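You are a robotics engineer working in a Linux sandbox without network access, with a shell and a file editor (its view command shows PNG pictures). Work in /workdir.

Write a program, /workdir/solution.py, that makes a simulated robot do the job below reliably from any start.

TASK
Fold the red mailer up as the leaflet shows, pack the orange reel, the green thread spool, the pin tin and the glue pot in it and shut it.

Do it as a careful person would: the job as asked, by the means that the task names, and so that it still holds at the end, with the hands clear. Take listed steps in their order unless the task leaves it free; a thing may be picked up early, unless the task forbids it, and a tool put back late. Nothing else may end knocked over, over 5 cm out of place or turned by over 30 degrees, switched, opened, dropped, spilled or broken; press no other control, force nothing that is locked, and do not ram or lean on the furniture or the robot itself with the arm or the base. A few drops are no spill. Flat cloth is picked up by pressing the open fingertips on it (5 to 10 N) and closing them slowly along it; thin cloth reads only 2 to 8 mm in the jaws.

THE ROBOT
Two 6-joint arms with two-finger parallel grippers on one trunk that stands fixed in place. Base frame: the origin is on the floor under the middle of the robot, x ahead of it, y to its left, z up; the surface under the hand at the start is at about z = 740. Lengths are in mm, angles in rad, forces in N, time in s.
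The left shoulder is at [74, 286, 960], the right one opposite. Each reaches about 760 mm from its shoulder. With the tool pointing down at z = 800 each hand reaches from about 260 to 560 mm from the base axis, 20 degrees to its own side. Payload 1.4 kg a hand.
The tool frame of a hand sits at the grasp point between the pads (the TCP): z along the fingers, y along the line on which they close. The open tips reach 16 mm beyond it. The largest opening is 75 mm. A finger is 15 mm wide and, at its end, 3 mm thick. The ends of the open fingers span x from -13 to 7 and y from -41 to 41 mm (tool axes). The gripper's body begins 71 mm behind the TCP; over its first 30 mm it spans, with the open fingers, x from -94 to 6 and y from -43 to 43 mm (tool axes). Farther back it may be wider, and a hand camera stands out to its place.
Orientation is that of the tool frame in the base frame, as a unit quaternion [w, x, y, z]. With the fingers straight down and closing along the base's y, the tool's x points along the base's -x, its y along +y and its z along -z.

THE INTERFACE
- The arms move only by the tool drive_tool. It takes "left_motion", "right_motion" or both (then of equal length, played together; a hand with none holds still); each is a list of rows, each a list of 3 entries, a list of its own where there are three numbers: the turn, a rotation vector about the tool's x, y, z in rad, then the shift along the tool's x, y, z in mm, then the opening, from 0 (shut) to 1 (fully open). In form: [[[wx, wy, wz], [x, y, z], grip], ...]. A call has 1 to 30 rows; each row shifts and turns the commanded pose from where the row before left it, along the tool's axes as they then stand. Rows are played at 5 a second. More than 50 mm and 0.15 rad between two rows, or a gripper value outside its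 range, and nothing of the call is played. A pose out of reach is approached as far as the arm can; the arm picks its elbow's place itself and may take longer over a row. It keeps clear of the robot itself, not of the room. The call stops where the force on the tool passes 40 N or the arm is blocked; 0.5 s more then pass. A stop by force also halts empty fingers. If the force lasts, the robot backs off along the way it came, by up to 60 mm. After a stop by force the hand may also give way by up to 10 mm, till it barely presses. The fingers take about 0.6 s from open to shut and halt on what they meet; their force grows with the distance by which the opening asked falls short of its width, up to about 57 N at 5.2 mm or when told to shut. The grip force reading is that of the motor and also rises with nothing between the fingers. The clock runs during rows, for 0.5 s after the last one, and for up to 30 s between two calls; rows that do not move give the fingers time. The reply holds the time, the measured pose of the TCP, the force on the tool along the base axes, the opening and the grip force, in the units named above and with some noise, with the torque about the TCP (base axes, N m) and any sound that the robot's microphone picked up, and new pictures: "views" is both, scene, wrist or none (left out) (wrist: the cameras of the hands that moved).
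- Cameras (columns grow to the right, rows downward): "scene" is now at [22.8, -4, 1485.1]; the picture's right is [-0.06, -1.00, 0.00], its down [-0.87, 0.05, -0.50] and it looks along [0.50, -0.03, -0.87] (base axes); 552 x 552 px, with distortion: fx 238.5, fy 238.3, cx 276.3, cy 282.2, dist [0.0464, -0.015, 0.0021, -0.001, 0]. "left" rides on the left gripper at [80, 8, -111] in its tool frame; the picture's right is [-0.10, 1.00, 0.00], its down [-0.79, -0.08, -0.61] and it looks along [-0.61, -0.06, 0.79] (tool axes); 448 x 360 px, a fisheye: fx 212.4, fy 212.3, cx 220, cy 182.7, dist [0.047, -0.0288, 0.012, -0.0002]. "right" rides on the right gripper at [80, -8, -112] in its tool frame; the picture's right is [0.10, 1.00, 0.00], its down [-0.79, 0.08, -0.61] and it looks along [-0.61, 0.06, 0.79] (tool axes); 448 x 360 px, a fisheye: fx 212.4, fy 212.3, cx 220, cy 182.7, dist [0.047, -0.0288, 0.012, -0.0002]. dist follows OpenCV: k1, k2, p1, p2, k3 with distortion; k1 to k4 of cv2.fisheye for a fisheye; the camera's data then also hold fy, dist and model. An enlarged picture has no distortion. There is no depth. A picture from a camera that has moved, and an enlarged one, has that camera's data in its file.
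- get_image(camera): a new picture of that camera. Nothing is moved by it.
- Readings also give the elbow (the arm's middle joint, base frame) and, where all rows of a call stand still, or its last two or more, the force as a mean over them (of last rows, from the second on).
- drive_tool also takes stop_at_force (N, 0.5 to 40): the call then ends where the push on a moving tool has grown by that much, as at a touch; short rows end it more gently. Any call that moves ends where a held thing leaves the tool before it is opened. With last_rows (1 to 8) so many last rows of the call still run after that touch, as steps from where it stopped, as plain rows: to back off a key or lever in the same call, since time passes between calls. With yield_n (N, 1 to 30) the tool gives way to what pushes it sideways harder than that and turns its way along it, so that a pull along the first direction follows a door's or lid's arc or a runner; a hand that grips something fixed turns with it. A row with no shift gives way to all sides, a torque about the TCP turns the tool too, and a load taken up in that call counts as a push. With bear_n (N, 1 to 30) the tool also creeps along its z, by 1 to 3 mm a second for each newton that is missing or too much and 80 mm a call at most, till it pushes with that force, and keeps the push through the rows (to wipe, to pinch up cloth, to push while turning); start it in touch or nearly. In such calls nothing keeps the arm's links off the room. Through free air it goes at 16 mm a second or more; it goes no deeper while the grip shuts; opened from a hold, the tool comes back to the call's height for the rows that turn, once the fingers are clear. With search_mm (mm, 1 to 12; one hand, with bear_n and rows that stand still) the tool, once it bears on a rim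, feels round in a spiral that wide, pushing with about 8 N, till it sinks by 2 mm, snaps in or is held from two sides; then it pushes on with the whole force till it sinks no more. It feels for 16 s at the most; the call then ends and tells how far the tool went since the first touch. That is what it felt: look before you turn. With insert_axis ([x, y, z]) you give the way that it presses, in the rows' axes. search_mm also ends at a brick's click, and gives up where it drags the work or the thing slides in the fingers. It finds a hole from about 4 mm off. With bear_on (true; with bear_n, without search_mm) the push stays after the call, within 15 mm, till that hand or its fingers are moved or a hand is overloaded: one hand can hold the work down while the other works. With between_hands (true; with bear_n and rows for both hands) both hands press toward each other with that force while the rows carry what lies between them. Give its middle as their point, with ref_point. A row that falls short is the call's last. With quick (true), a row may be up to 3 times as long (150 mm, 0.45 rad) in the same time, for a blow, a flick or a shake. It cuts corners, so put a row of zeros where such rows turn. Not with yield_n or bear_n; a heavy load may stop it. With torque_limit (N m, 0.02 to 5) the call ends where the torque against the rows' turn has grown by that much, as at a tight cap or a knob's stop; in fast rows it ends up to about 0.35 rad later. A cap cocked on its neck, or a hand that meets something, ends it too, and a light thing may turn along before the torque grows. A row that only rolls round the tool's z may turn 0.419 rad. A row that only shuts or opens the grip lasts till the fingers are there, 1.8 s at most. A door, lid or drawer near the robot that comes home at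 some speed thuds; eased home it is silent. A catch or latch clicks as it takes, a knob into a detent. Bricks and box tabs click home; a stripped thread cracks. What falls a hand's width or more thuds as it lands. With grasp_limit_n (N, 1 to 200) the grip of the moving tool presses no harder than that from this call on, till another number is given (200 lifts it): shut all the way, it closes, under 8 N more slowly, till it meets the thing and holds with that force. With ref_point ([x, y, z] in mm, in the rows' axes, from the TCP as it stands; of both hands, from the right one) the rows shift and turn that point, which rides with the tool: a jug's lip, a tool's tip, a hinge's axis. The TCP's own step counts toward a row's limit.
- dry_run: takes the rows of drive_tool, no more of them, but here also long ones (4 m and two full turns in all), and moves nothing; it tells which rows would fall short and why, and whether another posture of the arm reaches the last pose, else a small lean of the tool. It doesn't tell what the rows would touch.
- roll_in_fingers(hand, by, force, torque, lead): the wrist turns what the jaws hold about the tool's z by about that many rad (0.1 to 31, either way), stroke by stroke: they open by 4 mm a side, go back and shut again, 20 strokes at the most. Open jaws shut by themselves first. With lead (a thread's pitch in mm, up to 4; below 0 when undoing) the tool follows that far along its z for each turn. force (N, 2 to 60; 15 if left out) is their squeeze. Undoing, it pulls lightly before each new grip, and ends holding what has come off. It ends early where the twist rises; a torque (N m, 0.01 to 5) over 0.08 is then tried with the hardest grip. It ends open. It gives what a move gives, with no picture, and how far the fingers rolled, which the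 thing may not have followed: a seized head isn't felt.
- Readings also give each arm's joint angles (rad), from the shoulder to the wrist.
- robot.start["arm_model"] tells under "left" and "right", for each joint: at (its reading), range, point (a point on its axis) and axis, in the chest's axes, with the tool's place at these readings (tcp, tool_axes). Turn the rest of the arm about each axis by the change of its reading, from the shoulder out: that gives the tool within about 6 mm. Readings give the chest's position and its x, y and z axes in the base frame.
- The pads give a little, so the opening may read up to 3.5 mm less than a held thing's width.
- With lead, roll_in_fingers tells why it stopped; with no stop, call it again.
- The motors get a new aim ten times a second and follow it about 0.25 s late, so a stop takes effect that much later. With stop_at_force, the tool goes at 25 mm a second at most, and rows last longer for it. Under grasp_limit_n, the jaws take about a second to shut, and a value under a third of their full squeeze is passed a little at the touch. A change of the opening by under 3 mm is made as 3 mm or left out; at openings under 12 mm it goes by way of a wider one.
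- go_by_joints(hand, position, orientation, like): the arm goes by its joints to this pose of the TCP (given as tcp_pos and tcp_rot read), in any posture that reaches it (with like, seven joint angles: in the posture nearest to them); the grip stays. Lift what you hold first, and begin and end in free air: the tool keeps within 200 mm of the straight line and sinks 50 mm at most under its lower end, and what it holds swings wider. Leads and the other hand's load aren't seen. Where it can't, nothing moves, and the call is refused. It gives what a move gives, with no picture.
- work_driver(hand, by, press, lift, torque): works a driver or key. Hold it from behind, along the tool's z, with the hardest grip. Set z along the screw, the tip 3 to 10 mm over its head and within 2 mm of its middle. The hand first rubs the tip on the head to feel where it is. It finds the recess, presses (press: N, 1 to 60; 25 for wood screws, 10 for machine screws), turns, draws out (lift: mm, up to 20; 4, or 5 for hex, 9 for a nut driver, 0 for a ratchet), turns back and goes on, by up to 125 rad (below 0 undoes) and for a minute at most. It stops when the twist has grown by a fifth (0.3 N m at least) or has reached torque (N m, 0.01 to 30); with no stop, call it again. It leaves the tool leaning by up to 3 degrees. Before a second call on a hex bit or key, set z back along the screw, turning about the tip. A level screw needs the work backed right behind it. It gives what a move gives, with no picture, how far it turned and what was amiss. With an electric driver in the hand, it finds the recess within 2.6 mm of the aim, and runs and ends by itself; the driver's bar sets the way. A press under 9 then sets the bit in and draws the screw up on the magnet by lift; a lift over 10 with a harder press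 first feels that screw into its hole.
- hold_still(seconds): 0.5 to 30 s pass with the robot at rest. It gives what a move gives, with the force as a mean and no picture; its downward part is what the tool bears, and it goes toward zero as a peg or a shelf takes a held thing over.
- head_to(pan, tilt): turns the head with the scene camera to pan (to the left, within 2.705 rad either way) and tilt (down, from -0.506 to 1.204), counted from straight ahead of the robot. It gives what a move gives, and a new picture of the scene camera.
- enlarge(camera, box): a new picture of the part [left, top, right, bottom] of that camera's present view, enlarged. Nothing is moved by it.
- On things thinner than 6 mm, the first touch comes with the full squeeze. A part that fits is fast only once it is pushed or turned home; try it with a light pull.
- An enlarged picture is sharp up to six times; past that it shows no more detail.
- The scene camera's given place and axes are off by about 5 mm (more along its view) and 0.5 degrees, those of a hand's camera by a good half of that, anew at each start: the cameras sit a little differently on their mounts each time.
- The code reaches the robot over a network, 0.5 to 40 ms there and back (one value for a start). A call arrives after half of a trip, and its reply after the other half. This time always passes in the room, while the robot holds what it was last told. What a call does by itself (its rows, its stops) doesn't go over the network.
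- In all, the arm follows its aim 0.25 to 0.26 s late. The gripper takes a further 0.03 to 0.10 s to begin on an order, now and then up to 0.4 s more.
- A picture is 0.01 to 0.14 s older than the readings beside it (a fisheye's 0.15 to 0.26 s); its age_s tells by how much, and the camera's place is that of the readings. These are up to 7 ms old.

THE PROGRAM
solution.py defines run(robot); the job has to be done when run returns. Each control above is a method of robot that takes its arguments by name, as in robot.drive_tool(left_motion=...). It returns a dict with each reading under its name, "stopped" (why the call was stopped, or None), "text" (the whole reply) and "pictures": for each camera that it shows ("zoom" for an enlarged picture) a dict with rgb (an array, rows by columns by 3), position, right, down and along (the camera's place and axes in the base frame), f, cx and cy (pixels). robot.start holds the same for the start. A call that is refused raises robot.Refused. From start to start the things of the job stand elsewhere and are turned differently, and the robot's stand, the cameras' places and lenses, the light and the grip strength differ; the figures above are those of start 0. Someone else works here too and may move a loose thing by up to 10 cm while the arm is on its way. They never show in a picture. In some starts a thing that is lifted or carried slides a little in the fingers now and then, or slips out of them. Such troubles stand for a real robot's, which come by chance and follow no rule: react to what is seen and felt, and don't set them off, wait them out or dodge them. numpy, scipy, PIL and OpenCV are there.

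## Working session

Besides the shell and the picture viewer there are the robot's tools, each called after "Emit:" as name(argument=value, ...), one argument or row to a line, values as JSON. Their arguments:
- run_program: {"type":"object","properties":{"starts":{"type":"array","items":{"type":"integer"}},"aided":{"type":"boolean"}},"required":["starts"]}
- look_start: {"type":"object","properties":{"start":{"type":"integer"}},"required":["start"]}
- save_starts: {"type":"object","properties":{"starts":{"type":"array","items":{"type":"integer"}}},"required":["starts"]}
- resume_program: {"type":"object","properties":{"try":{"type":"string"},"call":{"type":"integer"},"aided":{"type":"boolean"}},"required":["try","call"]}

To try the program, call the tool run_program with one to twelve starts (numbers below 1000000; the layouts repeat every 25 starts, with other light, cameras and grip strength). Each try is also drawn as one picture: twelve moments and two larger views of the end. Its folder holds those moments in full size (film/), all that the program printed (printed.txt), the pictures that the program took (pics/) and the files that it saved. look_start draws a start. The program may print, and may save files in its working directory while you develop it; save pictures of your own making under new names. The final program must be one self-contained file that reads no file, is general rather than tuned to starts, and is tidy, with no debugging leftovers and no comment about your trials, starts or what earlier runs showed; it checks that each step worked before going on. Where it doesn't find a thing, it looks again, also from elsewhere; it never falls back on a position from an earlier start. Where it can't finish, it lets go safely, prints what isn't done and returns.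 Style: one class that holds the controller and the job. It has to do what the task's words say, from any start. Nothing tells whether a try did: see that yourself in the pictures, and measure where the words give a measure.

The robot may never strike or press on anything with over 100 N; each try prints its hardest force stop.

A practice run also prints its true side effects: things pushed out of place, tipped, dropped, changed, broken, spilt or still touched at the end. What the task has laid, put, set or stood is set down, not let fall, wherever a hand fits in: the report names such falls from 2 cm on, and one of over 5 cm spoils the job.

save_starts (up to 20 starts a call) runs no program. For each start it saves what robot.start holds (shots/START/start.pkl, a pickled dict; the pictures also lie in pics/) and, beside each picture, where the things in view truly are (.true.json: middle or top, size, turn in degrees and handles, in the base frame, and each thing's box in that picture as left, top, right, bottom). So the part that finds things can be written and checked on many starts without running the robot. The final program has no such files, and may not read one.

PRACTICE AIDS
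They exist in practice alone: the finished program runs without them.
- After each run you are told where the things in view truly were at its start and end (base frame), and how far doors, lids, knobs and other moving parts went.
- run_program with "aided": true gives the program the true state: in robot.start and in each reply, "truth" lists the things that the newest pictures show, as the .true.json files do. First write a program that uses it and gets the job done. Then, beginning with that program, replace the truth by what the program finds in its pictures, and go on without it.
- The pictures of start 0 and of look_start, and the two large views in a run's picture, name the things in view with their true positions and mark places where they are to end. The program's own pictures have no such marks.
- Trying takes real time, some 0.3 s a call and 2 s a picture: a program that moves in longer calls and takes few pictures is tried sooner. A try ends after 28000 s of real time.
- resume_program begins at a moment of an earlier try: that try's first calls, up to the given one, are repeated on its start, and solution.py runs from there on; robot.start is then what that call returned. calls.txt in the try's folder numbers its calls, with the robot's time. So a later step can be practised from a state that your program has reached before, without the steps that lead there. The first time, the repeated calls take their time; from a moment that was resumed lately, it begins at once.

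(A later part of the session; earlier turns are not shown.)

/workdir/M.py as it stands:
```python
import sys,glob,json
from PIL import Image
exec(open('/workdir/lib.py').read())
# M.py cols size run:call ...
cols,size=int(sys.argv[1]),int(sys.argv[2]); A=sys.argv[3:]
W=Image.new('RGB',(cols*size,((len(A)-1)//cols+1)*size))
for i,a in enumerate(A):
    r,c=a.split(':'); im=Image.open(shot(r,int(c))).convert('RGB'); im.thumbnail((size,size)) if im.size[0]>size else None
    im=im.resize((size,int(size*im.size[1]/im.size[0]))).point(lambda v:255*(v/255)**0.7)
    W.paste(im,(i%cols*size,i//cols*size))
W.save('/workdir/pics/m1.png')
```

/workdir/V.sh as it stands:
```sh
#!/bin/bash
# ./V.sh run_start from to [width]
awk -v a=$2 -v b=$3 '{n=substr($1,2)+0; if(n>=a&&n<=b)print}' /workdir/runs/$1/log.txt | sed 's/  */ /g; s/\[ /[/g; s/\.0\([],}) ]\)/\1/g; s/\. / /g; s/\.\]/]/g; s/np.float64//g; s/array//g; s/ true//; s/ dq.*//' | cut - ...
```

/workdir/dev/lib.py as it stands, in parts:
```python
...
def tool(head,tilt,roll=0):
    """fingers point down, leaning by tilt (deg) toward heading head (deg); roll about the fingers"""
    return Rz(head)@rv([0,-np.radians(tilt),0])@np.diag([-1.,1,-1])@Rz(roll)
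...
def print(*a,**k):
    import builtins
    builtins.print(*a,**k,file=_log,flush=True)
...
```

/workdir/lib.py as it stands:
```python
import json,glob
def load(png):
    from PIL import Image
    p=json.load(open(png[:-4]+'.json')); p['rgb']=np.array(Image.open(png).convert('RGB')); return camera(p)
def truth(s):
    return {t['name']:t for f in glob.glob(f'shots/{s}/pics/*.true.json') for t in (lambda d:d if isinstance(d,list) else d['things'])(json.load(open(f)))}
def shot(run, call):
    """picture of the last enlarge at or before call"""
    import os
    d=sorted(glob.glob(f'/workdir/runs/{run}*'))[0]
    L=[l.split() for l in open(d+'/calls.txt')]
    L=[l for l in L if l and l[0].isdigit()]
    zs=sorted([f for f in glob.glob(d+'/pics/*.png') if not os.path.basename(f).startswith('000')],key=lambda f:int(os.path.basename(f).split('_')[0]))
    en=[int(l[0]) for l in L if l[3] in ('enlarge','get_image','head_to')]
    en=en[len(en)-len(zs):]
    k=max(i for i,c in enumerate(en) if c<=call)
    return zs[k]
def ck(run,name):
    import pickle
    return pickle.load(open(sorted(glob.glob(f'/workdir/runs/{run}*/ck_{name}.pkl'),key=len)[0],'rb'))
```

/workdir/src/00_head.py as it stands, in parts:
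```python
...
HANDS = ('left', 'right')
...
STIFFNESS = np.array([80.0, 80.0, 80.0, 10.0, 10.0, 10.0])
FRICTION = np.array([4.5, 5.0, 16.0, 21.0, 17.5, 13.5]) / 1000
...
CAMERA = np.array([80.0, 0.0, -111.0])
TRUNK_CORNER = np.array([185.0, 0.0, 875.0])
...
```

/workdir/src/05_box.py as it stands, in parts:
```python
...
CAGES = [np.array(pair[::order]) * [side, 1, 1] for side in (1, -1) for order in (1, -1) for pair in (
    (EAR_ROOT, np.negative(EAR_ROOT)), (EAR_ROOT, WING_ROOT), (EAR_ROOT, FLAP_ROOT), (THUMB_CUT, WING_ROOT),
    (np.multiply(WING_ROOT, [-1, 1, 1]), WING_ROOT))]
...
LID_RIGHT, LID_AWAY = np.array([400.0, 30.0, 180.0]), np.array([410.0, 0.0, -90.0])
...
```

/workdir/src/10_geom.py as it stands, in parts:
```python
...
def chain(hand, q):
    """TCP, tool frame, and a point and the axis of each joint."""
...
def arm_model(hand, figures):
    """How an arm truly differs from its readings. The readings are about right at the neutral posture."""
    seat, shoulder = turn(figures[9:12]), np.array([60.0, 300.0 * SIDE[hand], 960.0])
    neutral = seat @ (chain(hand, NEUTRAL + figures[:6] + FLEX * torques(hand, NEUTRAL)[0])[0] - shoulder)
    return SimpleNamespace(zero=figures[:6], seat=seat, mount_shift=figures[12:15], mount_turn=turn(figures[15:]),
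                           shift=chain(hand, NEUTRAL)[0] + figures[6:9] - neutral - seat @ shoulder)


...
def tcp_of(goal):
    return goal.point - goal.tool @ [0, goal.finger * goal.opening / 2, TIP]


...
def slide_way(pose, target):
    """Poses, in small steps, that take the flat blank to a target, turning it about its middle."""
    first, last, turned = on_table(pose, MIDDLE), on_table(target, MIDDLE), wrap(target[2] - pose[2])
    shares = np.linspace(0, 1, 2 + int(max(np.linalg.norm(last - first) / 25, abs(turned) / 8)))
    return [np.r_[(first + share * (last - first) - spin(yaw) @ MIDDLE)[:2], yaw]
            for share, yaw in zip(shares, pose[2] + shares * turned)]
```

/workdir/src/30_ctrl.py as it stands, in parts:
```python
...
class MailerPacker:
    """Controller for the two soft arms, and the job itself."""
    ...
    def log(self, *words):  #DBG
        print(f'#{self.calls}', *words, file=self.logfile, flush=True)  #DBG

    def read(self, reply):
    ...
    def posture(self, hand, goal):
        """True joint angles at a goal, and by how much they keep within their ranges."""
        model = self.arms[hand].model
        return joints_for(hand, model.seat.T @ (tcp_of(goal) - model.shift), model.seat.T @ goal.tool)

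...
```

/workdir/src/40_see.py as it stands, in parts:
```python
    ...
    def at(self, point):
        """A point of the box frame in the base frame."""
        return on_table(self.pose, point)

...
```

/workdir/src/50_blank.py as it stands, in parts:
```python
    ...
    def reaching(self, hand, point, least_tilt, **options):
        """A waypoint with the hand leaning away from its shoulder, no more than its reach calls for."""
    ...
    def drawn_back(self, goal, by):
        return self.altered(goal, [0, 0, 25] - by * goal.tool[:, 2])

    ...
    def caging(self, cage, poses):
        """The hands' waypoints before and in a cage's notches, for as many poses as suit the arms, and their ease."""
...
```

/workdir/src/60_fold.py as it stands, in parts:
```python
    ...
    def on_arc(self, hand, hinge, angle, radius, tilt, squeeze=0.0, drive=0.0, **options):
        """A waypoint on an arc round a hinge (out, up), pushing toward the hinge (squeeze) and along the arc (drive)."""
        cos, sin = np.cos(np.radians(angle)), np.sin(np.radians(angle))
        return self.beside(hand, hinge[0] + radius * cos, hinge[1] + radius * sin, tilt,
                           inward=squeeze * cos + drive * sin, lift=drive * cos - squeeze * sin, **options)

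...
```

```bash
cd /workdir; for s in 214 217 226 227; do echo "--- $s"; awk '/== lane/{f=1} /== flap/{f=0} f' runs/092_start$s/log.txt | grep -v "pry \|follow" | sed 's/  */ /g; s/np.float64//g; s/array//g' | cut -c1-190 | head -24; done; echo; ./V.sh 092_start208 140 175 200
```

```text
--- 214
#134 == lane | true [386.0, -66.0] -84.0 t0 
#135 survey [387. -65.7 -83.8] {} 270 1.0 0.021 | true [386.0, -66.0] -84.0 t0 
#135 cage [[-148, -63], [83, 227]] 14 14 0.10393247266469302 [ 400. 30. -180.]
#138 survey [387. -65.7 -83.8] {} 186 1.0 0.022 | true [386.0, -66.0] -84.0 t0 
#151 !! margin ['left', 'right'] -0.2
#152 !! margin ['left', 'right'] -0.34
#153 !! margin ['left', 'right'] -0.34
#154 !! margin ['left', 'right'] -0.26
#156 | true [387.0, -3.0] -172.0 t0 
#156 !! margin ['left', 'right'] -0.36
#157 !! right hand out of reach, approached as far as the arm can: row 8 (row 8: the arm would meet the robot's body; short by 5.0 mm and 0.052 rad)
#157 !! margin ['left', 'right'] -0.29
#158 !! margin ['left', 'right'] -0.37
#159 !! left hand out of reach, approached as far as the arm can: row 11 (row 11: the arm can't take that pose from this posture; short by 11.0 mm and 0.0 rad)
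#159 == SETBACK a hand fell short of its way
#160 == | true [388.0, -2.0] -172.0 t0 
#160 !! margin ['left'] -0.11
#161 !! margin ['left'] -0.52
#162 !! margin ['left'] -0.41
#164 !! astray l [ 111.3 -495.4 205.2] e [ 1.3 -5.4 15.2] F [-5.5 -5.1 2.7] w 75.0 dq [-21 17 -63 64 -42 -37]
#171 survey [ 388.7 -1.9 -171.7] {'flap': 2} 244 1.0 0.013 | true [388.0, -2.0] -172.0 t0 
#172 survey [ 388.7 -1.8 -171.7] {'flap': 2} 243 1.0 0.012 | true [388.0, -2.0] -172.0 t0 
#172 == failed | true [388.0, -2.0] -172.0 t0 
#173 survey [ 388.7 -1.9 -171.7] {} 243 1.0 0.013 | true [388.0, -2.0] -172.0 t0 
--- 217
#121 == lane | true [452.0, -166.0] -95.0 t0 
#122 survey [ 453.1 -166.9 -94.6] {} 268 1.0 0.021 | true [452.0, -166.0] -95.0 t0 
#122 cage [[-148, -63], [103, 119]] 12 12 0.17671613927967897 [ 400. 30. -180.]
#125 survey [ 453. -166.9 -94.6] {} 197 1.0 0.022 | true [452.0, -166.0] -95.0 t0 
#141 | true [390.0, 33.0] -180.0 t0 
#141 !! margin ['left', 'right'] -0.1
#142 !! right hand out of reach, approached as far as the arm can: row 13 (row 13: the arm would meet the robot's body; short by 3.0 mm and 0.052 rad)
#142 !! margin ['left', 'right'] -0.1
#143 !! margin ['left', 'right'] -0.3
#145 !! right hand out of reach, approached as far as the arm can: row 20 (row 20: joint 4 at its end (1 is at the shoulder); short by 22.0 mm and 0.087 rad)
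#145 == SETBACK a hand fell short of its way
#146 == | true [390.0, 33.0] -180.0 t0 
#147 !! margin ['right'] -0.01
#148 !! margin ['right'] -0.64
#149 !! right hand out of reach, approached as far as the arm can: row 5 (row 5: joint 4 at its end (1 is at the shoulder); short by 13.0 mm and 0.035 rad)
#149 !! in retreat
#149 !! margin ['right'] -0.08
#150 !! margin ['right'] -0.15
#151 !! margin ['right'] -0.89
#152 !! margin ['right'] -0.89
#153 !! margin ['right'] -0.09
#156 survey [ 391.4 32.4 -179.9] {'flap': 2} 247 1.0 0.012 | true [390.0, 33.0] -180.0 t0 
#156 == failed | true [390.0, 33.0] -180.0 t0 
#157 survey [ 391.4 32.3 -179.9] {} 241 1.0 0.012 | true [390.0, 33.0] -180.0 t0 
--- 226
#103 == lane | true [479.0, -229.0] -32.0 t0 
#104 survey [ 478.8 -230.2 -31.8] {} 274 1.0 0.017 | true [479.0, -229.0] -32.0 t0 
#104 cage [[-148, 63], [148, -63]] 9 20 0.1744260678303926 [ 406.2 -112.4 -94.2]
#107 survey [ 478.9 -230.3 -31.8] {} 211 1.0 0.022 | true [479.0, -229.0] -32.0 t0 
#120 | true [408.0, -116.0] -96.0 t0 
#125 survey [ 409.9 -117.6 -94.4] {} 268 1.0 0.022 | true [411.0, -117.0] -95.0 t0 
#125 cage [[-148, -63], [83, 227]] 12 12 0.13062684551185014 [ 400. 30. -180.]
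#128 survey [ 409.9 -117.4 -94.4] {} 204 1.0 0.02 | true [411.0, -117.0] -95.0 t0 
#141 !! margin ['left', 'right'] -0.05
#142 !! margin ['left', 'right'] -0.09
#144 | true [400.0, 30.0] -178.0 t0 
#144 !! margin ['left', 'right'] -0.25
#145 !! right hand out of reach, approached as far as the arm can: row 10 (row 10: the arm would meet the robot's body; short by 3.0 mm and 0.0 rad)
#145 !! margin ['left', 'right'] -0.18
#146 !! margin ['left', 'right'] -0.34
#147 !! right hand out of reach, approached as far as the arm can: row 10 (row 10: the arm would meet the robot's body; short by 27.0 mm and 0.105 rad)
#147 == SETBACK a hand fell short of its way
#148 == | true [407.0, 26.0] 180.0 t0 
#148 !! margin ['left'] -0.01
#149 !! margin ['left'] -0.42
#150 !! margin ['left'] -0.32
#151 !! left hand out of reach, approached as far as the arm can: row 4 (row 4: joint 4 at its end (1 is at the shoulder); short by 25.0 mm and 0.087 rad)
#151 !! in retreat
#152 !! right hand out of reach, approached as far as the arm can: row 1 (row 1: the arm would meet the robot's body; short by 10.0 mm and 0.017 rad)
--- 227
#116 == lane | true [475.0, -39.0] 80.0 t0 
#117 survey [476.6 -38.1 80.1] {} 266 0.99 0.018 | true [475.0, -39.0] 80.0 t0 
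#117 cage [[148, -63], [-148, 63]] 12 14 0.10718241493192848 [418.3 27.8 164.6]
#120 survey [476.6 -38.2 80.1] {} 214 0.98 0.016 | true [475.0, -39.0] 80.0 t0 
#136 | true [415.0, 27.0] 165.0 t0 
#136 !! margin ['left', 'right'] -0.11
#137 !! left hand out of reach, approached as far as the arm can: row 10 (row 10: the arm would meet the robot's body; short by 14.0 mm and 0.017 rad)
#137 == SETBACK a hand fell short of its way
#138 == | true [414.0, 28.0] 165.0 t0 
#138 !! margin ['left'] -0.02
#139 !! margin ['left'] -0.09
#140 !! left hand out of reach, approached as far as the arm can: row 1 (row 1: the arm would meet the robot's body; short by 20.0 mm and 0.035 rad)
#140 !! in retreat
#144 !! astray r [-30.9 569.7 191.2] e [-9.4 7.6 1.2] F [-8.1 3.7 1.1] w 74.8 dq [ 23 113 -131 49 31 -2]
#146 !! margin ['left'] -0.08
#147 !! left hand out of reach, approached as far as the arm can: row 1 (row 1: the arm would meet the robot's body; short by 19.0 mm and 0.017 rad)
#147 !! in retreat
#147 !! margin ['left'] -0.0
#148 !! margin ['left'] -0.04
#149 !! left hand out of reach, approached as far as the arm can: row 1 (row 1: the arm would meet the robot's body; short by 19.0 mm and 0.017 rad)
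#149 !! in retreat
#150 survey [414. 29.3 164.7] {'flap': 1} 247 1.0 0.014 | true [413.0, 28.0] 165.0 t0 
#150 == failed | true [413.0, 28.0] 165.0 t0 
#151 survey [414. 29.3 164.7] {} 246 1.0 0.015 | true [413.0, 28.0] 165.0 t0 

#144 | [393, 51] -167 t0 
#149 survey [396.9 53.4 -166.2] {} 240 0.98 0.013 | [396, 53] -166 t0 
#149 cage [[0, -109], [-103, 119]] 3 3 0.16716862224923323 [400 30 -180]
#152 survey [397 53.3 -166.2] {} 192 0.96 0.013 | [396, 53] -166 t0 
#155 !! stopped in row 4 (right hand): the force on the tool passed its limit at 40 N (the readings are from after the stop); the commanded pose is now the measured one
#155 == SETBACK stopped in row 4 (right hand): the force on the tool passed its limit at 40 N (the readings are from after the stop); the commanded pose is now the measured one
#156 == | [362, 17] -154 t0 
#160 !! astray l [-2.3 -481 180.3] e [4.9 -2.2 -9.7] F [5.8 5.1 -2.5] w 74.8
#167 survey [362.5 17.7 -153.4] {'flap': 1} 224 0.96 0.011 | [362, 17] -154 t0 
#168 survey [362.4 17.7 -153.4] {'flap': 1} 228 0.98 0.011 | [362, 17] -154 t0 
#168 == failed | [362, 17] -154 t0 
#169 survey [362.4 17.8 -153.4] {} 229 0.99 0.011 | [362, 17] -154 t0 
#169 cage [[-148, -63], [83, 227]] 4 5 0.16542039064732558 [390.4 28.1 -173.3]
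#172 survey [362.5 17.8 -153.4] {} 187 0.96 0.01 | [362, 17] -154 t0 
```

```bash
cd /workdir; cat cagesim.py; cat off.py | head -30; cat ed.py; ./V.sh 092_start208 117 150 200 | grep -v spot
```

```text
exec(open('off.py').read())
import re
P=set()
for f in glob.glob('runs/0[78]*/log.txt'):
    for l in open(f):
        m=re.search(r'== cal \| true \[(.*?), (.*?)\] (\S+)',l)
        if m: P.add(tuple(round(float(x)) for x in m.groups()))
j=MailerPacker.__new__(MailerPacker); j.arms={h:SimpleNamespace(model=arm_model(h,np.zeros(18))) for h in HANDS}; j.table_edge=225
rng=np.random.default_rng(0)
for p in sorted(P):
  outs=[]
  for k in range(3):
    pose=np.array(p,float)+(k>0)*rng.uniform(-1,1,3)*[70,70,5]; out=[]
    for stroke in range(7):
        if not off_by(pose,LID_RIGHT,(16,22,5)): break
        poses=slide_way(pose,LID_RIGHT); plans=[j.caging(c,poses) for c in CAGES]
        u=np.argmax([max(len(w['left'])-2,0)+e/1000 for w,e in plans]); n=len(plans[u][0]['left'])-1
        out.append(f'{n}/{len(poses)}')
        if n<2: out.append('STUCK'); break
        pose=poses[n-1]
    outs.append(' '.join(out))
  print(p,' | '.join(outs))
import glob
exec(''.join(open(f).read() for f in sorted(glob.glob('/workdir/src/*.py'))))
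def sub(p,a,b,n=1):
    p=__import__('glob').glob(f'/workdir/src/{p}*')[0]
    s=open(p).read(); assert a in s,(p,a); open(p,'w').write(s.replace(a,b) if n==0 else s.replace(a,b,n))
def between(p,a,b,new):
    p=__import__('glob').glob(f'/workdir/src/{p}*')[0]
    s=open(p).read(); i=s.index(a); k=s.index(b,i) if b else len(s); open(p,'w').write(s[:i]+new+s[k:])
#119 set [511, -416, 749] r [524.8 80.2 10.8] e [2.1 -0.3 2.8] F [0.4 -0.1 4.9] w 54.8
#124 == lane | [436, 106] -90 t0 
#125 survey [436 107.3 -89.7] {} 269 1 0.023 | [436, 106] -90 t0 
#125 cage [[-148, -63], [103, 119]] 11 13 0.13055229030554938 [400.7 50.5 -165 ]
#129 survey [435.9 107.4 -89.7] {} 195 1 0.019 | [436, 106] -90 t0 
#144 | [393, 51] -167 t0 
#149 survey [396.9 53.4 -166.2] {} 240 0.98 0.013 | [396, 53] -166 t0 
#149 cage [[0, -109], [-103, 119]] 3 3 0.16716862224923323 [400 30 -180]
```

```bash
cd /workdir; python3 M.py 4 400 092_start208:149 092_start208:152 092_start208:156 092_start208:167 092_start214:138 092_start214:156 092_start218:477 092_start218:478
```

```text
(no output)
```

View /workdir/pics/m1.png

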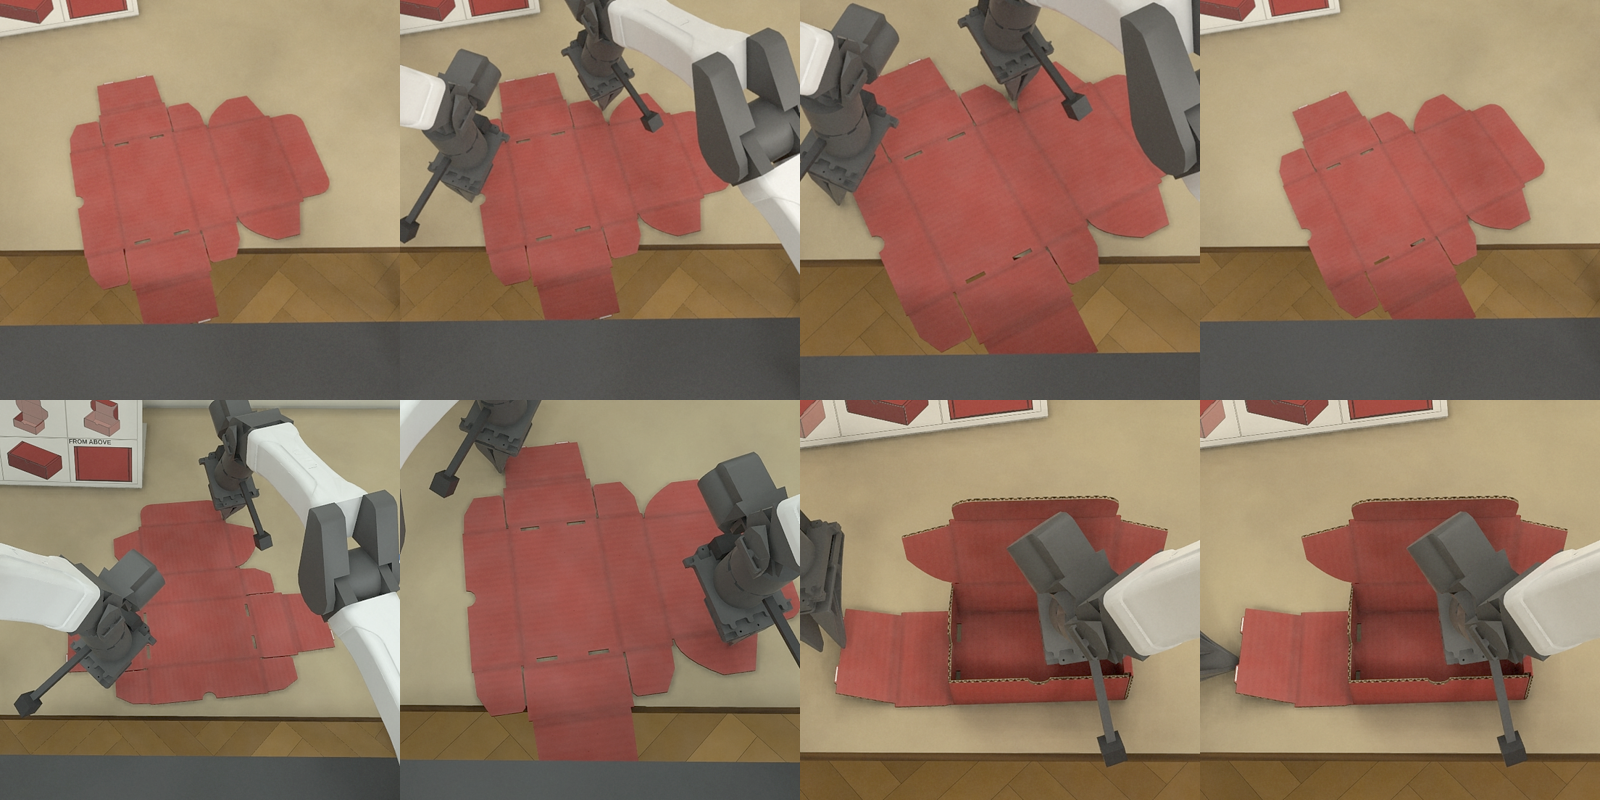

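```bash
cd /workdir; cat > t12.py <<'E'
exec(open('off.py').read())
np.set_printoptions(precision=2,suppress=True,linewidth=200)
j=MailerPacker.__new__(MailerPacker); j.arms={h:SimpleNamespace(model=arm_model(h,np.zeros(18))) for h in HANDS}; j.table_edge=225
def parts(hand,g):
    q,m=j.posture(hand,g); tcp=tcp_of(g)
    return f"m {m:.2f} q {q} trunk {(tcp+g.tool@CAMERA-TRUNK_CORNER)[[0,2]]} tilt {np.degrees(np.arccos(-g.tool[2,2])):.0f}"
for pose,c in (([387,-65.7,-83.8],[[-148,-63],[83,227]]),([453,-167,-94.6],[[-148,-63],[103,119]]),([476.6,-38,80],[[148,-63],[-148,63]])):
    cage=[x for x in CAGES if np.allclose(x[:,0,:2],c)][0]
    poses=slide_way(np.array(pose),LID_RIGHT); ways,e=j.caging(cage,poses); j.pose=poses[len(ways['left'])-2]
    print(pose,c)
    for hand,notch in zip(HANDS,cage):
        g=ways[hand][-1]; print(' ',hand,g.point,parts(hand,g))
        x=j.reaching(hand,j.at(notch[1]),10,opening=0); print('    exit',x.point,parts(hand,x))
        b=j.drawn_back(x,100); print('    back',b.point,parts(hand,b))
        b=j.drawn_back(g,100); print('    back0',b.point,parts(hand,b))
E
python3 t12.py; ./V.sh 092_start218 462 520 200 | grep -v "pry \|survey"
```

```text
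[387, -65.7, -83.8] [[-148, -63], [83, 227]]
  left [545.51  89.87 740.  ] m 0.18 q [0.41 1.24 0.78 0.92 1.57 0.  ] trunk [264.46 -27.41] tilt 12
    exit [557. 102. 740.] m 0.23 q [0.38 1.21 0.82 0.86 1.57 0.  ] trunk [271.35 -31.13] tilt 14
    back [534.53 110.95 862.03] m 0.22 q [0.38 0.97 0.82 1.12 1.57 0.  ] trunk [248.87  90.9 ] tilt 14
    back0 [526.43  98.13 862.81] m 0.12 q [0.41 1.01 0.72 1.2  1.57 0.  ] trunk [245.38  95.41] tilt 12
  right [ 319.49 -193.87  740.  ] m 0.19 q [0.39 0.42 2.33 0.21 1.57 0.  ] trunk [ 41.16 -23.82] tilt 10
    exit [ 309. -206.  740.] m 0.14 q [0.36 0.39 2.39 0.19 1.57 0.  ] trunk [ 29.66 -23.82] tilt 10
    back [ 292.75 -212.13  863.48] m 0.48 q [ 0.36 -0.02  2.25  0.73  1.57  0.  ] trunk [13.41 99.66] tilt 10
    back0 [ 303.42 -200.44  863.48] m 0.48 q [0.39 0.04 2.2  0.73 1.57 0.  ] trunk [25.09 99.66] tilt 10
[453, -167, -94.6] [[-148, -63], [103, 119]]
  left [544.76  90.65 740.  ] m 0.20 q [0.41 1.23 0.79 0.91 1.57 0.  ] trunk [263.68 -27.41] tilt 12
    exit [557. 102. 740.] m 0.23 q [0.38 1.21 0.82 0.86 1.57 0.  ] trunk [271.35 -31.13] tilt 14
    back [534.53 110.95 862.03] m 0.22 q [0.38 0.97 0.82 1.12 1.57 0.  ] trunk [248.87  90.9 ] tilt 14
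    back0 [525.67  98.89 862.81] m 0.14 q [0.41 1.01 0.73 1.19 1.57 0.  ] trunk [244.59  95.41] tilt 12
  right [300.24 -86.65 740.  ] m 0.19 q [0.73 0.53 2.14 0.3  1.57 0.  ] trunk [ 39.84 -23.82] tilt 10
    exit [279. -95. 740.] m -0.09 q [ 0.76  0.68  2.98 -1.46  1.58  0.01] trunk [ -15.34 -125.07] tilt 54
    back [ 219.94 -150.29  823.78] m -0.22 q [ 0.77 -0.91  3.04 -0.09  1.59  0.01] trunk [-74.4  -41.29] tilt 54
    back0 [287.25 -98.18 863.48] m 0.48 q [0.73 0.19 2.03 0.75 1.57 0.01] trunk [26.86 99.66] tilt 10
[476.6, -38, 80] [[148, -63], [-148, 63]]
  left [295.42 125.31 740.  ] m 0.13 q [0.64 0.46 2.27 0.24 1.57 0.  ] trunk [ 29.44 -23.82] tilt 10
    exit [286.   138.86 740.  ] m -0.12 q [ 0.63  0.77  3.04 -1.53  1.58  0.01] trunk [ -20.95 -125.07] tilt 54
    back [220.13 185.83 823.78] m -0.22 q [ 0.64 -1.38  3.04  0.37  1.59  0.01] trunk [-86.82 -41.29] tilt 54
    back0 [281.48 135.66 863.48] m 0.48 q [0.64 0.08 2.15 0.74 1.57 0.01] trunk [15.5  99.66] tilt 10
  right [541.12 -69.73 740.  ] m 0.11 q [0.45 1.27 0.71 0.95 1.57 0.  ] trunk [261.72 -27.41] tilt 12
    exit [550.54 -83.28 740.  ] m 0.21 q [0.42 1.22 0.8  0.87 1.57 0.  ] trunk [266.44 -31.13] tilt 14
    back [528.41 -93.06 862.03] m 0.20 q [0.42 0.97 0.8  1.12 1.57 0.  ] trunk [244.31  90.9 ] tilt 14
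    back0 [522.37 -78.71 862.81] m 0.06 q [0.45 1.05 0.64 1.24 1.57 0.  ] trunk [242.97  95.41] tilt 12
#473 | [408, 3] -88 t0 leiw=3 riw=89 row=90 rbe=90 rfre=90 rwt=90 bw=88 frw=88 lewt=20
#474 follow [1.9 -1.3 0.1] lead [0 0 0] | [408, 3] -88 t0 riw=89 row=90 rbe=90 rfre=90 leiw=3 rwt=90 bw=88 frw=88 lewt=20
#475 follow [-3.4 3.2 1.6] lead [-0.9 0.7 -0.1] | [408, 3] -88 t0 riw=89 row=90 rbe=90 leiw=3 rfre=90 rwt=90 bw=88 frw=88 lewt=20
#476 follow [-5 -0 -0.3] lead [0.7 -0.9 -0.9] | [408, 3] -88 t0 riw=89 leiw=3 row=90 rbe=90 rfre=90 rwt=90 bw=88 frw=88 lewt=20
#477 !! stopped in row 4 (left hand): the force on the tool passed its limit at 40 N (the readings are from after the stop); the commanded pose is now the measured one
#477 == SETBACK stopped in row 4 (left hand): the force on the tool passed its limit at 40 N (the readings are from after the stop); the commanded pose is now the measured one
#478 == | [408, 3] -88 t0 leiw=3 riw=89 row=90 rbe=90 rfre=90 rwt=90 bw=88 frw=88 lewt=20
#489 choose 3 [39811, 42176, 44356, 49325] | [407, 3] -88 t0 leiw=3 lewt=20
#490 == failed | [407, 3] -88 t0 leiw=3 lewt=20
#497 hold r [37.4 3.2 1.8] e [1.4 -6.8 -1.2] F [3.3 -1.4 26.1] w 0.0
#509 | [408, 3] -88 t0 leiw=3 riw=89 row=90 rbe=90 rfre=90 rwt=90 bw=89 frw=88 lewt=24
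#510 follow [2.1 -2.5 -0.2] lead [0 0 0] | [408, 3] -88 t0 riw=89 row=90 rbe=90 rfre=90 leiw=2 rwt=90 bw=89 frw=88 lewt=21
#511 follow [-2.7 4.6 1.3] lead [-1 1.2 0.1] | [408, 3] -88 t0 riw=89 row=90 rbe=90 leiw=2 rfre=90 rwt=90 bw=89 frw=88 lewt=21
#512 follow [-2.9 -2 -0.4] lead [0.3 -1.1 -0.5] | [408, 3] -88 t0 riw=89 leiw=2 row=90 rbe=90 rfre=90 rwt=90 bw=89 frw=88 lewt=21
#513 !! stopped in row 4 (left hand): the force on the tool passed its limit at 40 N (the readings are from after the stop); the commanded pose is now the measured one
#513 == SETBACK stopped in row 4 (left hand): the force on the tool passed its limit at 40 N (the readings are from after the stop); the commanded pose is now the measured one
#514 == | [408, 3] -88 t0 leiw=2 riw=89 row=90 rbe=90 rfre=90 rwt=90 bw=89 frw=88 lewt=21
```

```bash
cd /workdir; cat > t13.py <<'E'
exec(open('off.py').read())
import itertools
np.set_printoptions(precision=2,suppress=True,linewidth=200)
j=MailerPacker.__new__(MailerPacker); j.arms={h:SimpleNamespace(model=arm_model(h,np.zeros(18))) for h in HANDS}; j.pose=np.array([408,3,-88.])
def gain(hand,g):
    q,m=j.posture(hand,g); tcp,tool,pts,ax=chain(hand,q)
    J=np.vstack([np.cross(ax,(tcp-pts)/1000).T,ax.T]); G=np.linalg.inv(J.T)[:3]*FRICTION*STIFFNESS
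    return q,round(m,2),round(max(np.linalg.norm(G@s) for s in itertools.product((1,-1),repeat=6)),1)
if __name__=='__main__':
  for hand in HANDS:
    for a,r in ((10,150),(2,135),(3,114),(10,106),(25,74),(87,71)):
        print(hand,a,r,*gain(hand,j.on_arc(hand,(93.3,2),a,r,45,finger=-1,lean=31,ahead=-5)))
  j.pose=np.array([397,53.3,-166.2]); print(gain('right',j.reaching('right',j.at([-103,119,0]),10)),gain('right',j.reaching('right',j.at([-121,125,0]),10)))
E
python3 t13.py; ./V.sh 092_start219 590 625 200; grep -n "reaching\|self.rub" src/*.py | cut -c1-150
```

```text
left 10 150 [-0.25  0.52  2.5  -0.43  0.79  0.25] 0.36 7.9
left 2 135 [-0.2   0.62  2.51 -0.58  0.82  0.3 ] 0.36 7.7
left 3 114 [-0.13  0.62  2.54 -0.66  0.86  0.39] 0.36 7.6
left 10 106 [-0.09  0.56  2.55 -0.63  0.88  0.42] 0.37 7.6
left 25 74 [ 0.05  0.51  2.57 -0.68  0.97  0.55] 0.37 7.4
left 87 71 [ 0.27  0.36  2.53 -0.58  1.13  0.73] 0.38 7.3
right 10 150 [-0.22  0.56  2.38 -0.32  0.77  0.2 ] 0.46 8.0
right 2 135 [-0.18  0.65  2.4  -0.46  0.79  0.25] 0.46 7.9
right 3 114 [-0.11  0.64  2.43 -0.54  0.83  0.33] 0.45 7.7
right 10 106 [-0.08  0.59  2.44 -0.52  0.85  0.36] 0.45 7.7
right 25 74 [ 0.05  0.53  2.47 -0.58  0.93  0.49] 0.44 7.5
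right 87 71 [ 0.26  0.39  2.46 -0.52  1.07  0.67] 0.43 7.4
(array([0.52, 1.28, 0.69, 0.96, 1.57, 0.  ]), np.float64(0.1), np.float64(27.4)) (array([0.5 , 1.26, 0.73, 0.87, 1.57, 0.  ]), np.float64(0.14), np.float64(25.2))
#592 survey [411.6 10.1 -88.8] {'back': 90} 171 0.84 0.026 | [411, 10] -89 t0 
#592 spot pin tin 0.6 (([389.9, -30.7]), 'err', ([7.9, -0.7]), -13)
#592 == tin | [411, 10] -89 t0 
#593 survey [411.6 10.1 -88.8] {'back': 90} 170 0.84 0.026 | [411, 10] -89 t0 
#593 spot orange reel 0 None
#594 spot orange reel 0.81 (([406.6, 356.7]), 'err', ([0.6, -1.3]), '')
#594 pack orange reel {'heading': 15, 'turned': 15, 'tilt': 44, 'past': 5, 'width': 54, 'ease': (24.216359441991713)}
#597 hand sees 0.96 [16.2 4 0 ]
#600 pick l [-346.9 2.2 6.7] e [1.8 -4.5 -1.9] F [2.4 -9.3 10.2] w 75.0
#601 !! stopped in row 1 (left hand): the force on the tool passed its limit at 40 N (the readings are from after the stop); the commanded pose is now the measured one
#601 == SETBACK stopped in row 1 (left hand): the force on the tool passed its limit at 40 N (the readings are from after the stop); the commanded pose is now the measured one
#602 == | [411, 10] -89 t0 leow=90 lefre=90 lebe=90 lewt=89 leiw=90 leliw=92 frw=90 bw=89 tfl=19
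#608 == failed | [411, 10] -89 t0 
#609 survey [411.6 10.1 -88.8] {'back': 90} 169 0.83 0.026 | [411, 10] -89 t0 
#609 spot orange reel 0 None
#610 spot orange reel 0.83 (([410.6, 355.9]), 'err', ([0.6, -1.1]), '')
#610 pack orange reel {'heading': 15, 'turned': 15, 'tilt': 44, 'past': 5, 'width': 54, 'ease': (25)}
#613 hand sees 0.96 [15.5 4.4 0 ]
#616 pick l [-347.9 6.4 6.6] e [0.3 -6.5 -1.2] F [2.2 -8.7 8.7] w 75.0
#617 width 52 57.5
#620 survey [411.6 10.1 -88.8] {} 169 0.82 0.028 | [411, 10] -89 t0 lefre=90 leow=90 lewt=89 leiw=90 lebe=90 leliw=92 frw=90 bw=89 tfl=19
#622 entry| [411, 10] -89 t0 bw=89 frw=90 leiw=90 lebe=90 leow=90 lewt=89 lefre=90 riw=89 rbe=90 l [-16.8 22.6 14.3] e [-0.8 -2.4 -1.7] F [-4.3 -5.7 2.7] w 52.0
#624 | [413, 10] -89 t0 bw=89 riw=89 frw=90 rbe=90 row=90 rwt=90 rfre=90 leiw=90 lebe=90
#624 set [442, -2, 754] l [12.4 31.3 11 ] e [-1.6 0.3 1 ] F [-4 -4.1 3.1] w 52.0
src/50_blank.py:4:    def reaching(self, hand, point, least_tilt, **options):
src/50_blank.py:97:            goals = [self.reaching(hand, on_table(pose, place), 10, opening=0) for hand, place in zip(HANDS, places)]
src/50_blank.py:126:            self.rub(**{hand: way[1:] + 2 * way[-1:] for hand, way in ways.items()})
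src/50_blank.py:129:            self.move(6, rest=0, **{hand: self.reaching(hand, self.at(notch[1]), 10, opening=0)
src/60_fold.py:172:        """Hold the box down by its floor, reaching in over the front wall."""
```

```bash
cd /workdir; cat > hs.py <<'E'
import glob,re,numpy as np,sys,collections
np.set_printoptions(precision=1,suppress=True,linewidth=200)
D=collections.defaultdict(list)
num=lambda s:[float(x) for x in re.findall(r'-?\d+\.?\d*(?:e-?\d+)?',s.replace('float64',''))]
for f in sorted(glob.glob('runs/09[2-9]*/log.txt')+glob.glob('runs/087*/log.txt')):
    cur=None
    for l in open(f):
        m=re.match(r"#\d+ spot (.*?) [\d.]+ .*'err', array\((.*?)\)",l)
        if m: err=num(m.group(2))
        m=re.match(r"#\d+ (pack|aside) (.*?) \{'heading': (.*?),.*'tilt': (\d+)",l)
        if m: cur=dict(kind=m.group(1),name=m.group(2),h=num(m.group(3))[0],tilt=int(m.group(4)),err=err,f=f)
        elif cur and 'hand sees' in l: cur['see']=num(l.split('sees')[1])
        elif cur and ' pick ' in l: cur['pick']=num(l.split('pick')[1]); D[cur['kind'],cur['name']].append(cur); cur=None
for k,v in sorted(D.items()):
    S=np.array([c['see'][1:3] for c in v]); h=np.radians([c['h'] for c in v]); E=np.array([c['err'] for c in v]); Ea=np.c_[E[:,0]*np.cos(h)+E[:,1]*np.sin(h),-E[:,0]*np.sin(h)+E[:,1]*np.cos(h)]
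    P=np.array([c['pick'][3:6] for c in v])
    print(k,len(v),'see',S.mean(0),S.std(0),S.min(0),S.max(0),'head err',Ea.mean(0),Ea.std(0),'e',P.mean(0),P.std(0),'max',np.abs(P).max(0))
E
python3 hs.py; grep -h " set \[" runs/092*/log.txt | sed 's/  */ /g' | awk '{print $3,$4,$5,$6}' | head -5; grep -h "spot.*'err'" runs/092*/log.txt | wc -l
```

```text
('aside', 'glue pot') 18 see [ 1.5 -1.1] [2.7 2.5] [-1.7 -5.2] [7.7 3.3] head err [ 1.8 -1.9] [2.  1.7] e [-0.3 -0.1 -0.3] [1.8 1.2 1.4] max [4.5 3.2 3.2]
('aside', 'green thread spool') 18 see [1.7 2.4] [2.1 1.5] [-3.3 -0.6] [5.4 4.7] head err [ 1.3 -0.5] [1.  1.7] e [-0.2 -0.1 -0. ] [1.5 1.7 1.3] max [3.1 4.2 3.4]
('aside', 'orange reel') 21 see [3.5 0.9] [2.7 2.1] [-1.6 -2.8] [8.8 4.2] head err [1.6 1.6] [1.4 1.5] e [0.4 0.1 0.2] [1.9 1.5 1. ] max [4.8 3.3 2.7]
('aside', 'pin tin') 21 see [ 0.6 -1.5] [3.5 2.4] [-3.8 -5.5] [10.1  3.6] head err [ 2.1 -0.4] [1.2 1.6] e [ 0.2  0.3 -0.2] [1.6 1.3 1. ] max [4.3 3.3 2.2]
('pack', 'glue pot') 23 see [ 6.3 -2.2] [3.2 1.4] [-1.4 -4.2] [12.3  0.8] head err [ 3.3 -1.1] [1.5 1.5] e [-0.8 -1.2 -0.3] [2.1 1.8 1.3] max [4.3 6.1 2.8]
('pack', 'green thread spool') 23 see [4.6 2.8] [3.6 1.6] [-2.6 -0.5] [15.   5.6] head err [ 1.2 -0.4] [1.3 1.2] e [-0.1  0.1  0. ] [2.2 1.1 1.4] max [4.2 2.3 5. ]
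('pack', 'orange reel') 24 see [10.4  2.7] [3.5 1.8] [ 3.6 -2.5] [17.1  5.4] head err [ 1.7 -0.4] [1.2 1.2] e [ 0.7 -1.3 -0.4] [1.6 1.9 1.4] max [3.9 6.5 3.4]
('pack', 'pin tin') 26 see [ 1.5 -1.1] [3.3 2.8] [-2.5 -3.8] [13.4 10.7] head err [ 2.  -1.9] [1.9 1.6] e [ 1.  -0.6  0.3] [1.3 1.1 0.7] max [3.5 3.9 2. ]
[443.0, 380.0, 748.0] l
[407.0, -406.0, 754.0] r
[511.0, -416.0, 749.0] r
[380.0, -10.0, 752.0] r
[437.0, -11.0, 752.0] l
307
```

```bash
cd /workdir; cat > fin.py <<'E'
import glob,re,numpy as np,sys,collections
np.set_printoptions(precision=0,suppress=True,linewidth=220)
num=lambda s:[float(x) for x in re.findall(r'-?\d+\.?\d*(?:e-?\d+)?',s.replace('float64',''))]
D=collections.defaultdict(list)
for f in sorted(sum((glob.glob(f'runs/{r}*/log.txt') for r in sys.argv[1:]),[])):
    n=0
    for l in open(f):
        if ' survey ' in l: pose=num(l.split('survey')[1])[:3]
        if ' spot ' in l: s=num(l.split(' spot ')[1])
        if 'shoved' in l: n+=1
        if ' set [' in l: z=num(l.split('set')[1])[2]
        m=re.match(r'#\d+ == (tin|reel|pot|spool) ',l)
        if m:
            a=np.radians(pose[2]); d=np.array(s[1:3])-pose[:2]
            x,y=d@[np.cos(a),np.sin(a)],d@[-np.sin(a),np.cos(a)]
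            D[m.group(1)].append([x,y,n,z,100*s[0]]); n=0
for k,v in D.items():
    v=np.array(v); print(k); 
    for name,c in zip('x y shoves z score'.split(),v.T): print('  ',name,c)
E
python3 fin.py 087 092
```

```text
tin
   x [41. 41. 43. 42. 43. 40. 40. 45. 42. 42. 42. 41. 42. 43. 45. 40. 43. 40. 45. 42. 47. 44. 41.]
   y [-21. -21. -20. -22. -21. -21. -22. -21. -21. -23. -21. -21. -21. -20. -19. -23. -20. -23. -20. -22.   3. -19. -22.]
   shoves [1. 1. 1. 1. 1. 1. 1. 1. 1. 1. 1. 1. 1. 1. 1. 1. 1. 1. 1. 1. 3. 1. 1.]
   z [752. 752. 752. 752. 752. 752. 753. 752. 752. 751. 752. 752. 752. 753. 752. 752. 752. 752. 752. 752. 762. 751. 752.]
   score [66. 63. 71. 58. 68. 62. 62. 66. 63. 58. 64. 61. 63. 65. 78. 60. 72. 56. 74. 62. 61. 71. 61.]
reel
   x [44. 43. 43. 40. 42. 42. 42. 43. 40. 41. 41. 40. 43. 45. 41. 42. 41. 41. 43. 42. 39. 42. 42.]
   y [34. 35. 35. 35. 34. 33. 35. 34. 34. 35. 35. 35. 34. 35. 35. 35. 34. 35. 30. 35. 33. 35. 35.]
   shoves [1. 1. 1. 1. 1. 1. 1. 1. 1. 1. 1. 1. 1. 1. 1. 1. 1. 1. 1. 1. 3. 1. 1.]
   z [751. 751. 753. 751. 753. 751. 752. 753. 751. 754. 751. 752. 751. 751. 752. 754. 752. 752. 751. 752. 753. 751. 751.]
   score [78. 77. 79. 78. 78. 82. 78. 78. 78. 78. 78. 77. 78. 77. 78. 76. 77. 77. 77. 77. 79. 77. 78.]
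pot
   x [-44. -44. -44. -44. -44. -48. -44. -43. -45. -44. -46. -45. -47. -44. -43. -44. -44. -46. -44. -44. -44. -42. -46.]
   y [35. 37. 37. 35. 35. 34. 33. 33. 37. 35. 32. 34. 34. 34. 35. 35. 37. 34. 37. 34. 36. 36. 29.]
   shoves [1. 1. 2. 2. 2. 1. 1. 1. 2. 2. 1. 2. 1. 1. 2. 1. 2. 1. 1. 2. 2. 2. 1.]
   z [757. 757. 756. 756. 756. 756. 756. 757. 756. 756. 756. 756. 756. 757. 756. 756. 756. 756. 756. 756. 757. 756. 756.]
   score [85. 81. 81. 82. 85. 86. 86. 83. 83. 82. 87. 88. 88. 86. 84. 82. 77. 87. 82. 86. 83. 84. 83.]
spool
   x [-19. -19. -22. -19. -19. -18. -19. -18. -18. -19. -19. -19. -22. -17. -19. -20. -19. -20. -21. -22. -23. -19. -25.]
   y [-14. -13. -11. -18. -17.  -8. -15. -15. -14. -14. -12. -10. -11. -16. -14. -12. -15. -13. -14. -13. -12. -10. -16.]
   shoves [0. 0. 0. 0. 0. 0. 0. 0. 0. 0. 0. 0. 0. 0. 0. 0. 0. 0. 0. 0. 0. 0. 0.]
   z [756. 756. 756. 756. 756. 758. 756. 756. 756. 756. 756. 757. 756. 756. 757. 757. 756. 756. 756. 756. 756. 756. 756.]
   score [86. 87. 87. 87. 87. 88. 90. 88. 87. 90. 84. 86. 89. 86. 87. 87. 86. 86. 85. 87. 87. 89. 87.]
```

```bash
cd /workdir; for f in runs/087*/log.txt runs/092*/log.txt; do awk -v f=$f '/== (cal|lane|flap|walls|ears1|ears|side1|sides|wing1|wings|tin|reel|pot|spool|shut) /{st=$3} /!! margin/{ if(!(st in m)||$NF<m[st])m[st]=$NF; n[st]++} END{s=""; for(k in m)s=s" "k":"m[k]"("n[k]")"; print substr(f,6,12),s}' $f; done; grep -h "^#[0-9]* 44|" runs/087*/log.txt runs/092*/log.txt | sed 's/.* e \[/[/; s/ F.*//' | tr '\n' ' '
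```

```text
087_start103  flap:-0.11(2)
087_start104  lane:-0.13(4)
087_start113  lane:-0.09(4) flap:-0.03(1)
087_start206  lane:-0.11(2)
087_start207  lane:-0.07(4)
087_start208  lane:-0.17(4)
087_start209  lane:-0.11(2)
087_start210 
087_start211  lane:-0.0(1)
087_start214  lane:-0.34(15)
087_start215 
087_start216 
092_start208  flap:-0.04(1)
092_start214  lane:-0.52(10)
092_start217  lane:-0.89(10)
092_start218  flap:-0.17(2)
092_start219 
092_start220  ears:-0.03(3) walls:-0.03(2) flap:-0.0(1)
092_start221  lane:-0.03(2) flap:-0.06(1)
092_start222 
092_start223 
092_start225  ears:-0.1(3) spool:-1.12(41)
092_start226  lane:-0.77(12)
092_start227  lane:-0.11(6) flap:-0.09(2)
[-1.1  4.2  0.5] [-6.   0.5  1.4] [ 0.2  2.3 -0.5] [1.  3.5 1.5] [-0.2  2.2  2.3] [-1.3  0.5  0.7] [-0.2 -0.3  1.9] [0.9 1.1 0.2] [ 6.8 -0.4 -0.6] [1.3 1.9 0.9] [-0.8  5.1  5.5] [-1.2  2.9  2.4] [ 6.3 -2.5 -2.6] [-2.6  1.6  2.9] [1.1 4.6 3.7] [-1.6  3.8  0.5] [-0.4  4.6  4. ] [1.8 1.3 3.5] [-1.4  6.4  4.9] [-0.7  3.6  3.2] [-4.9 14.2 18. ] [-2.9 13.9 14.9] [ 94.4 -49.7 120.2] [-0.3  3.1 -0.4] [-0.6  3.2  3.8] 
```

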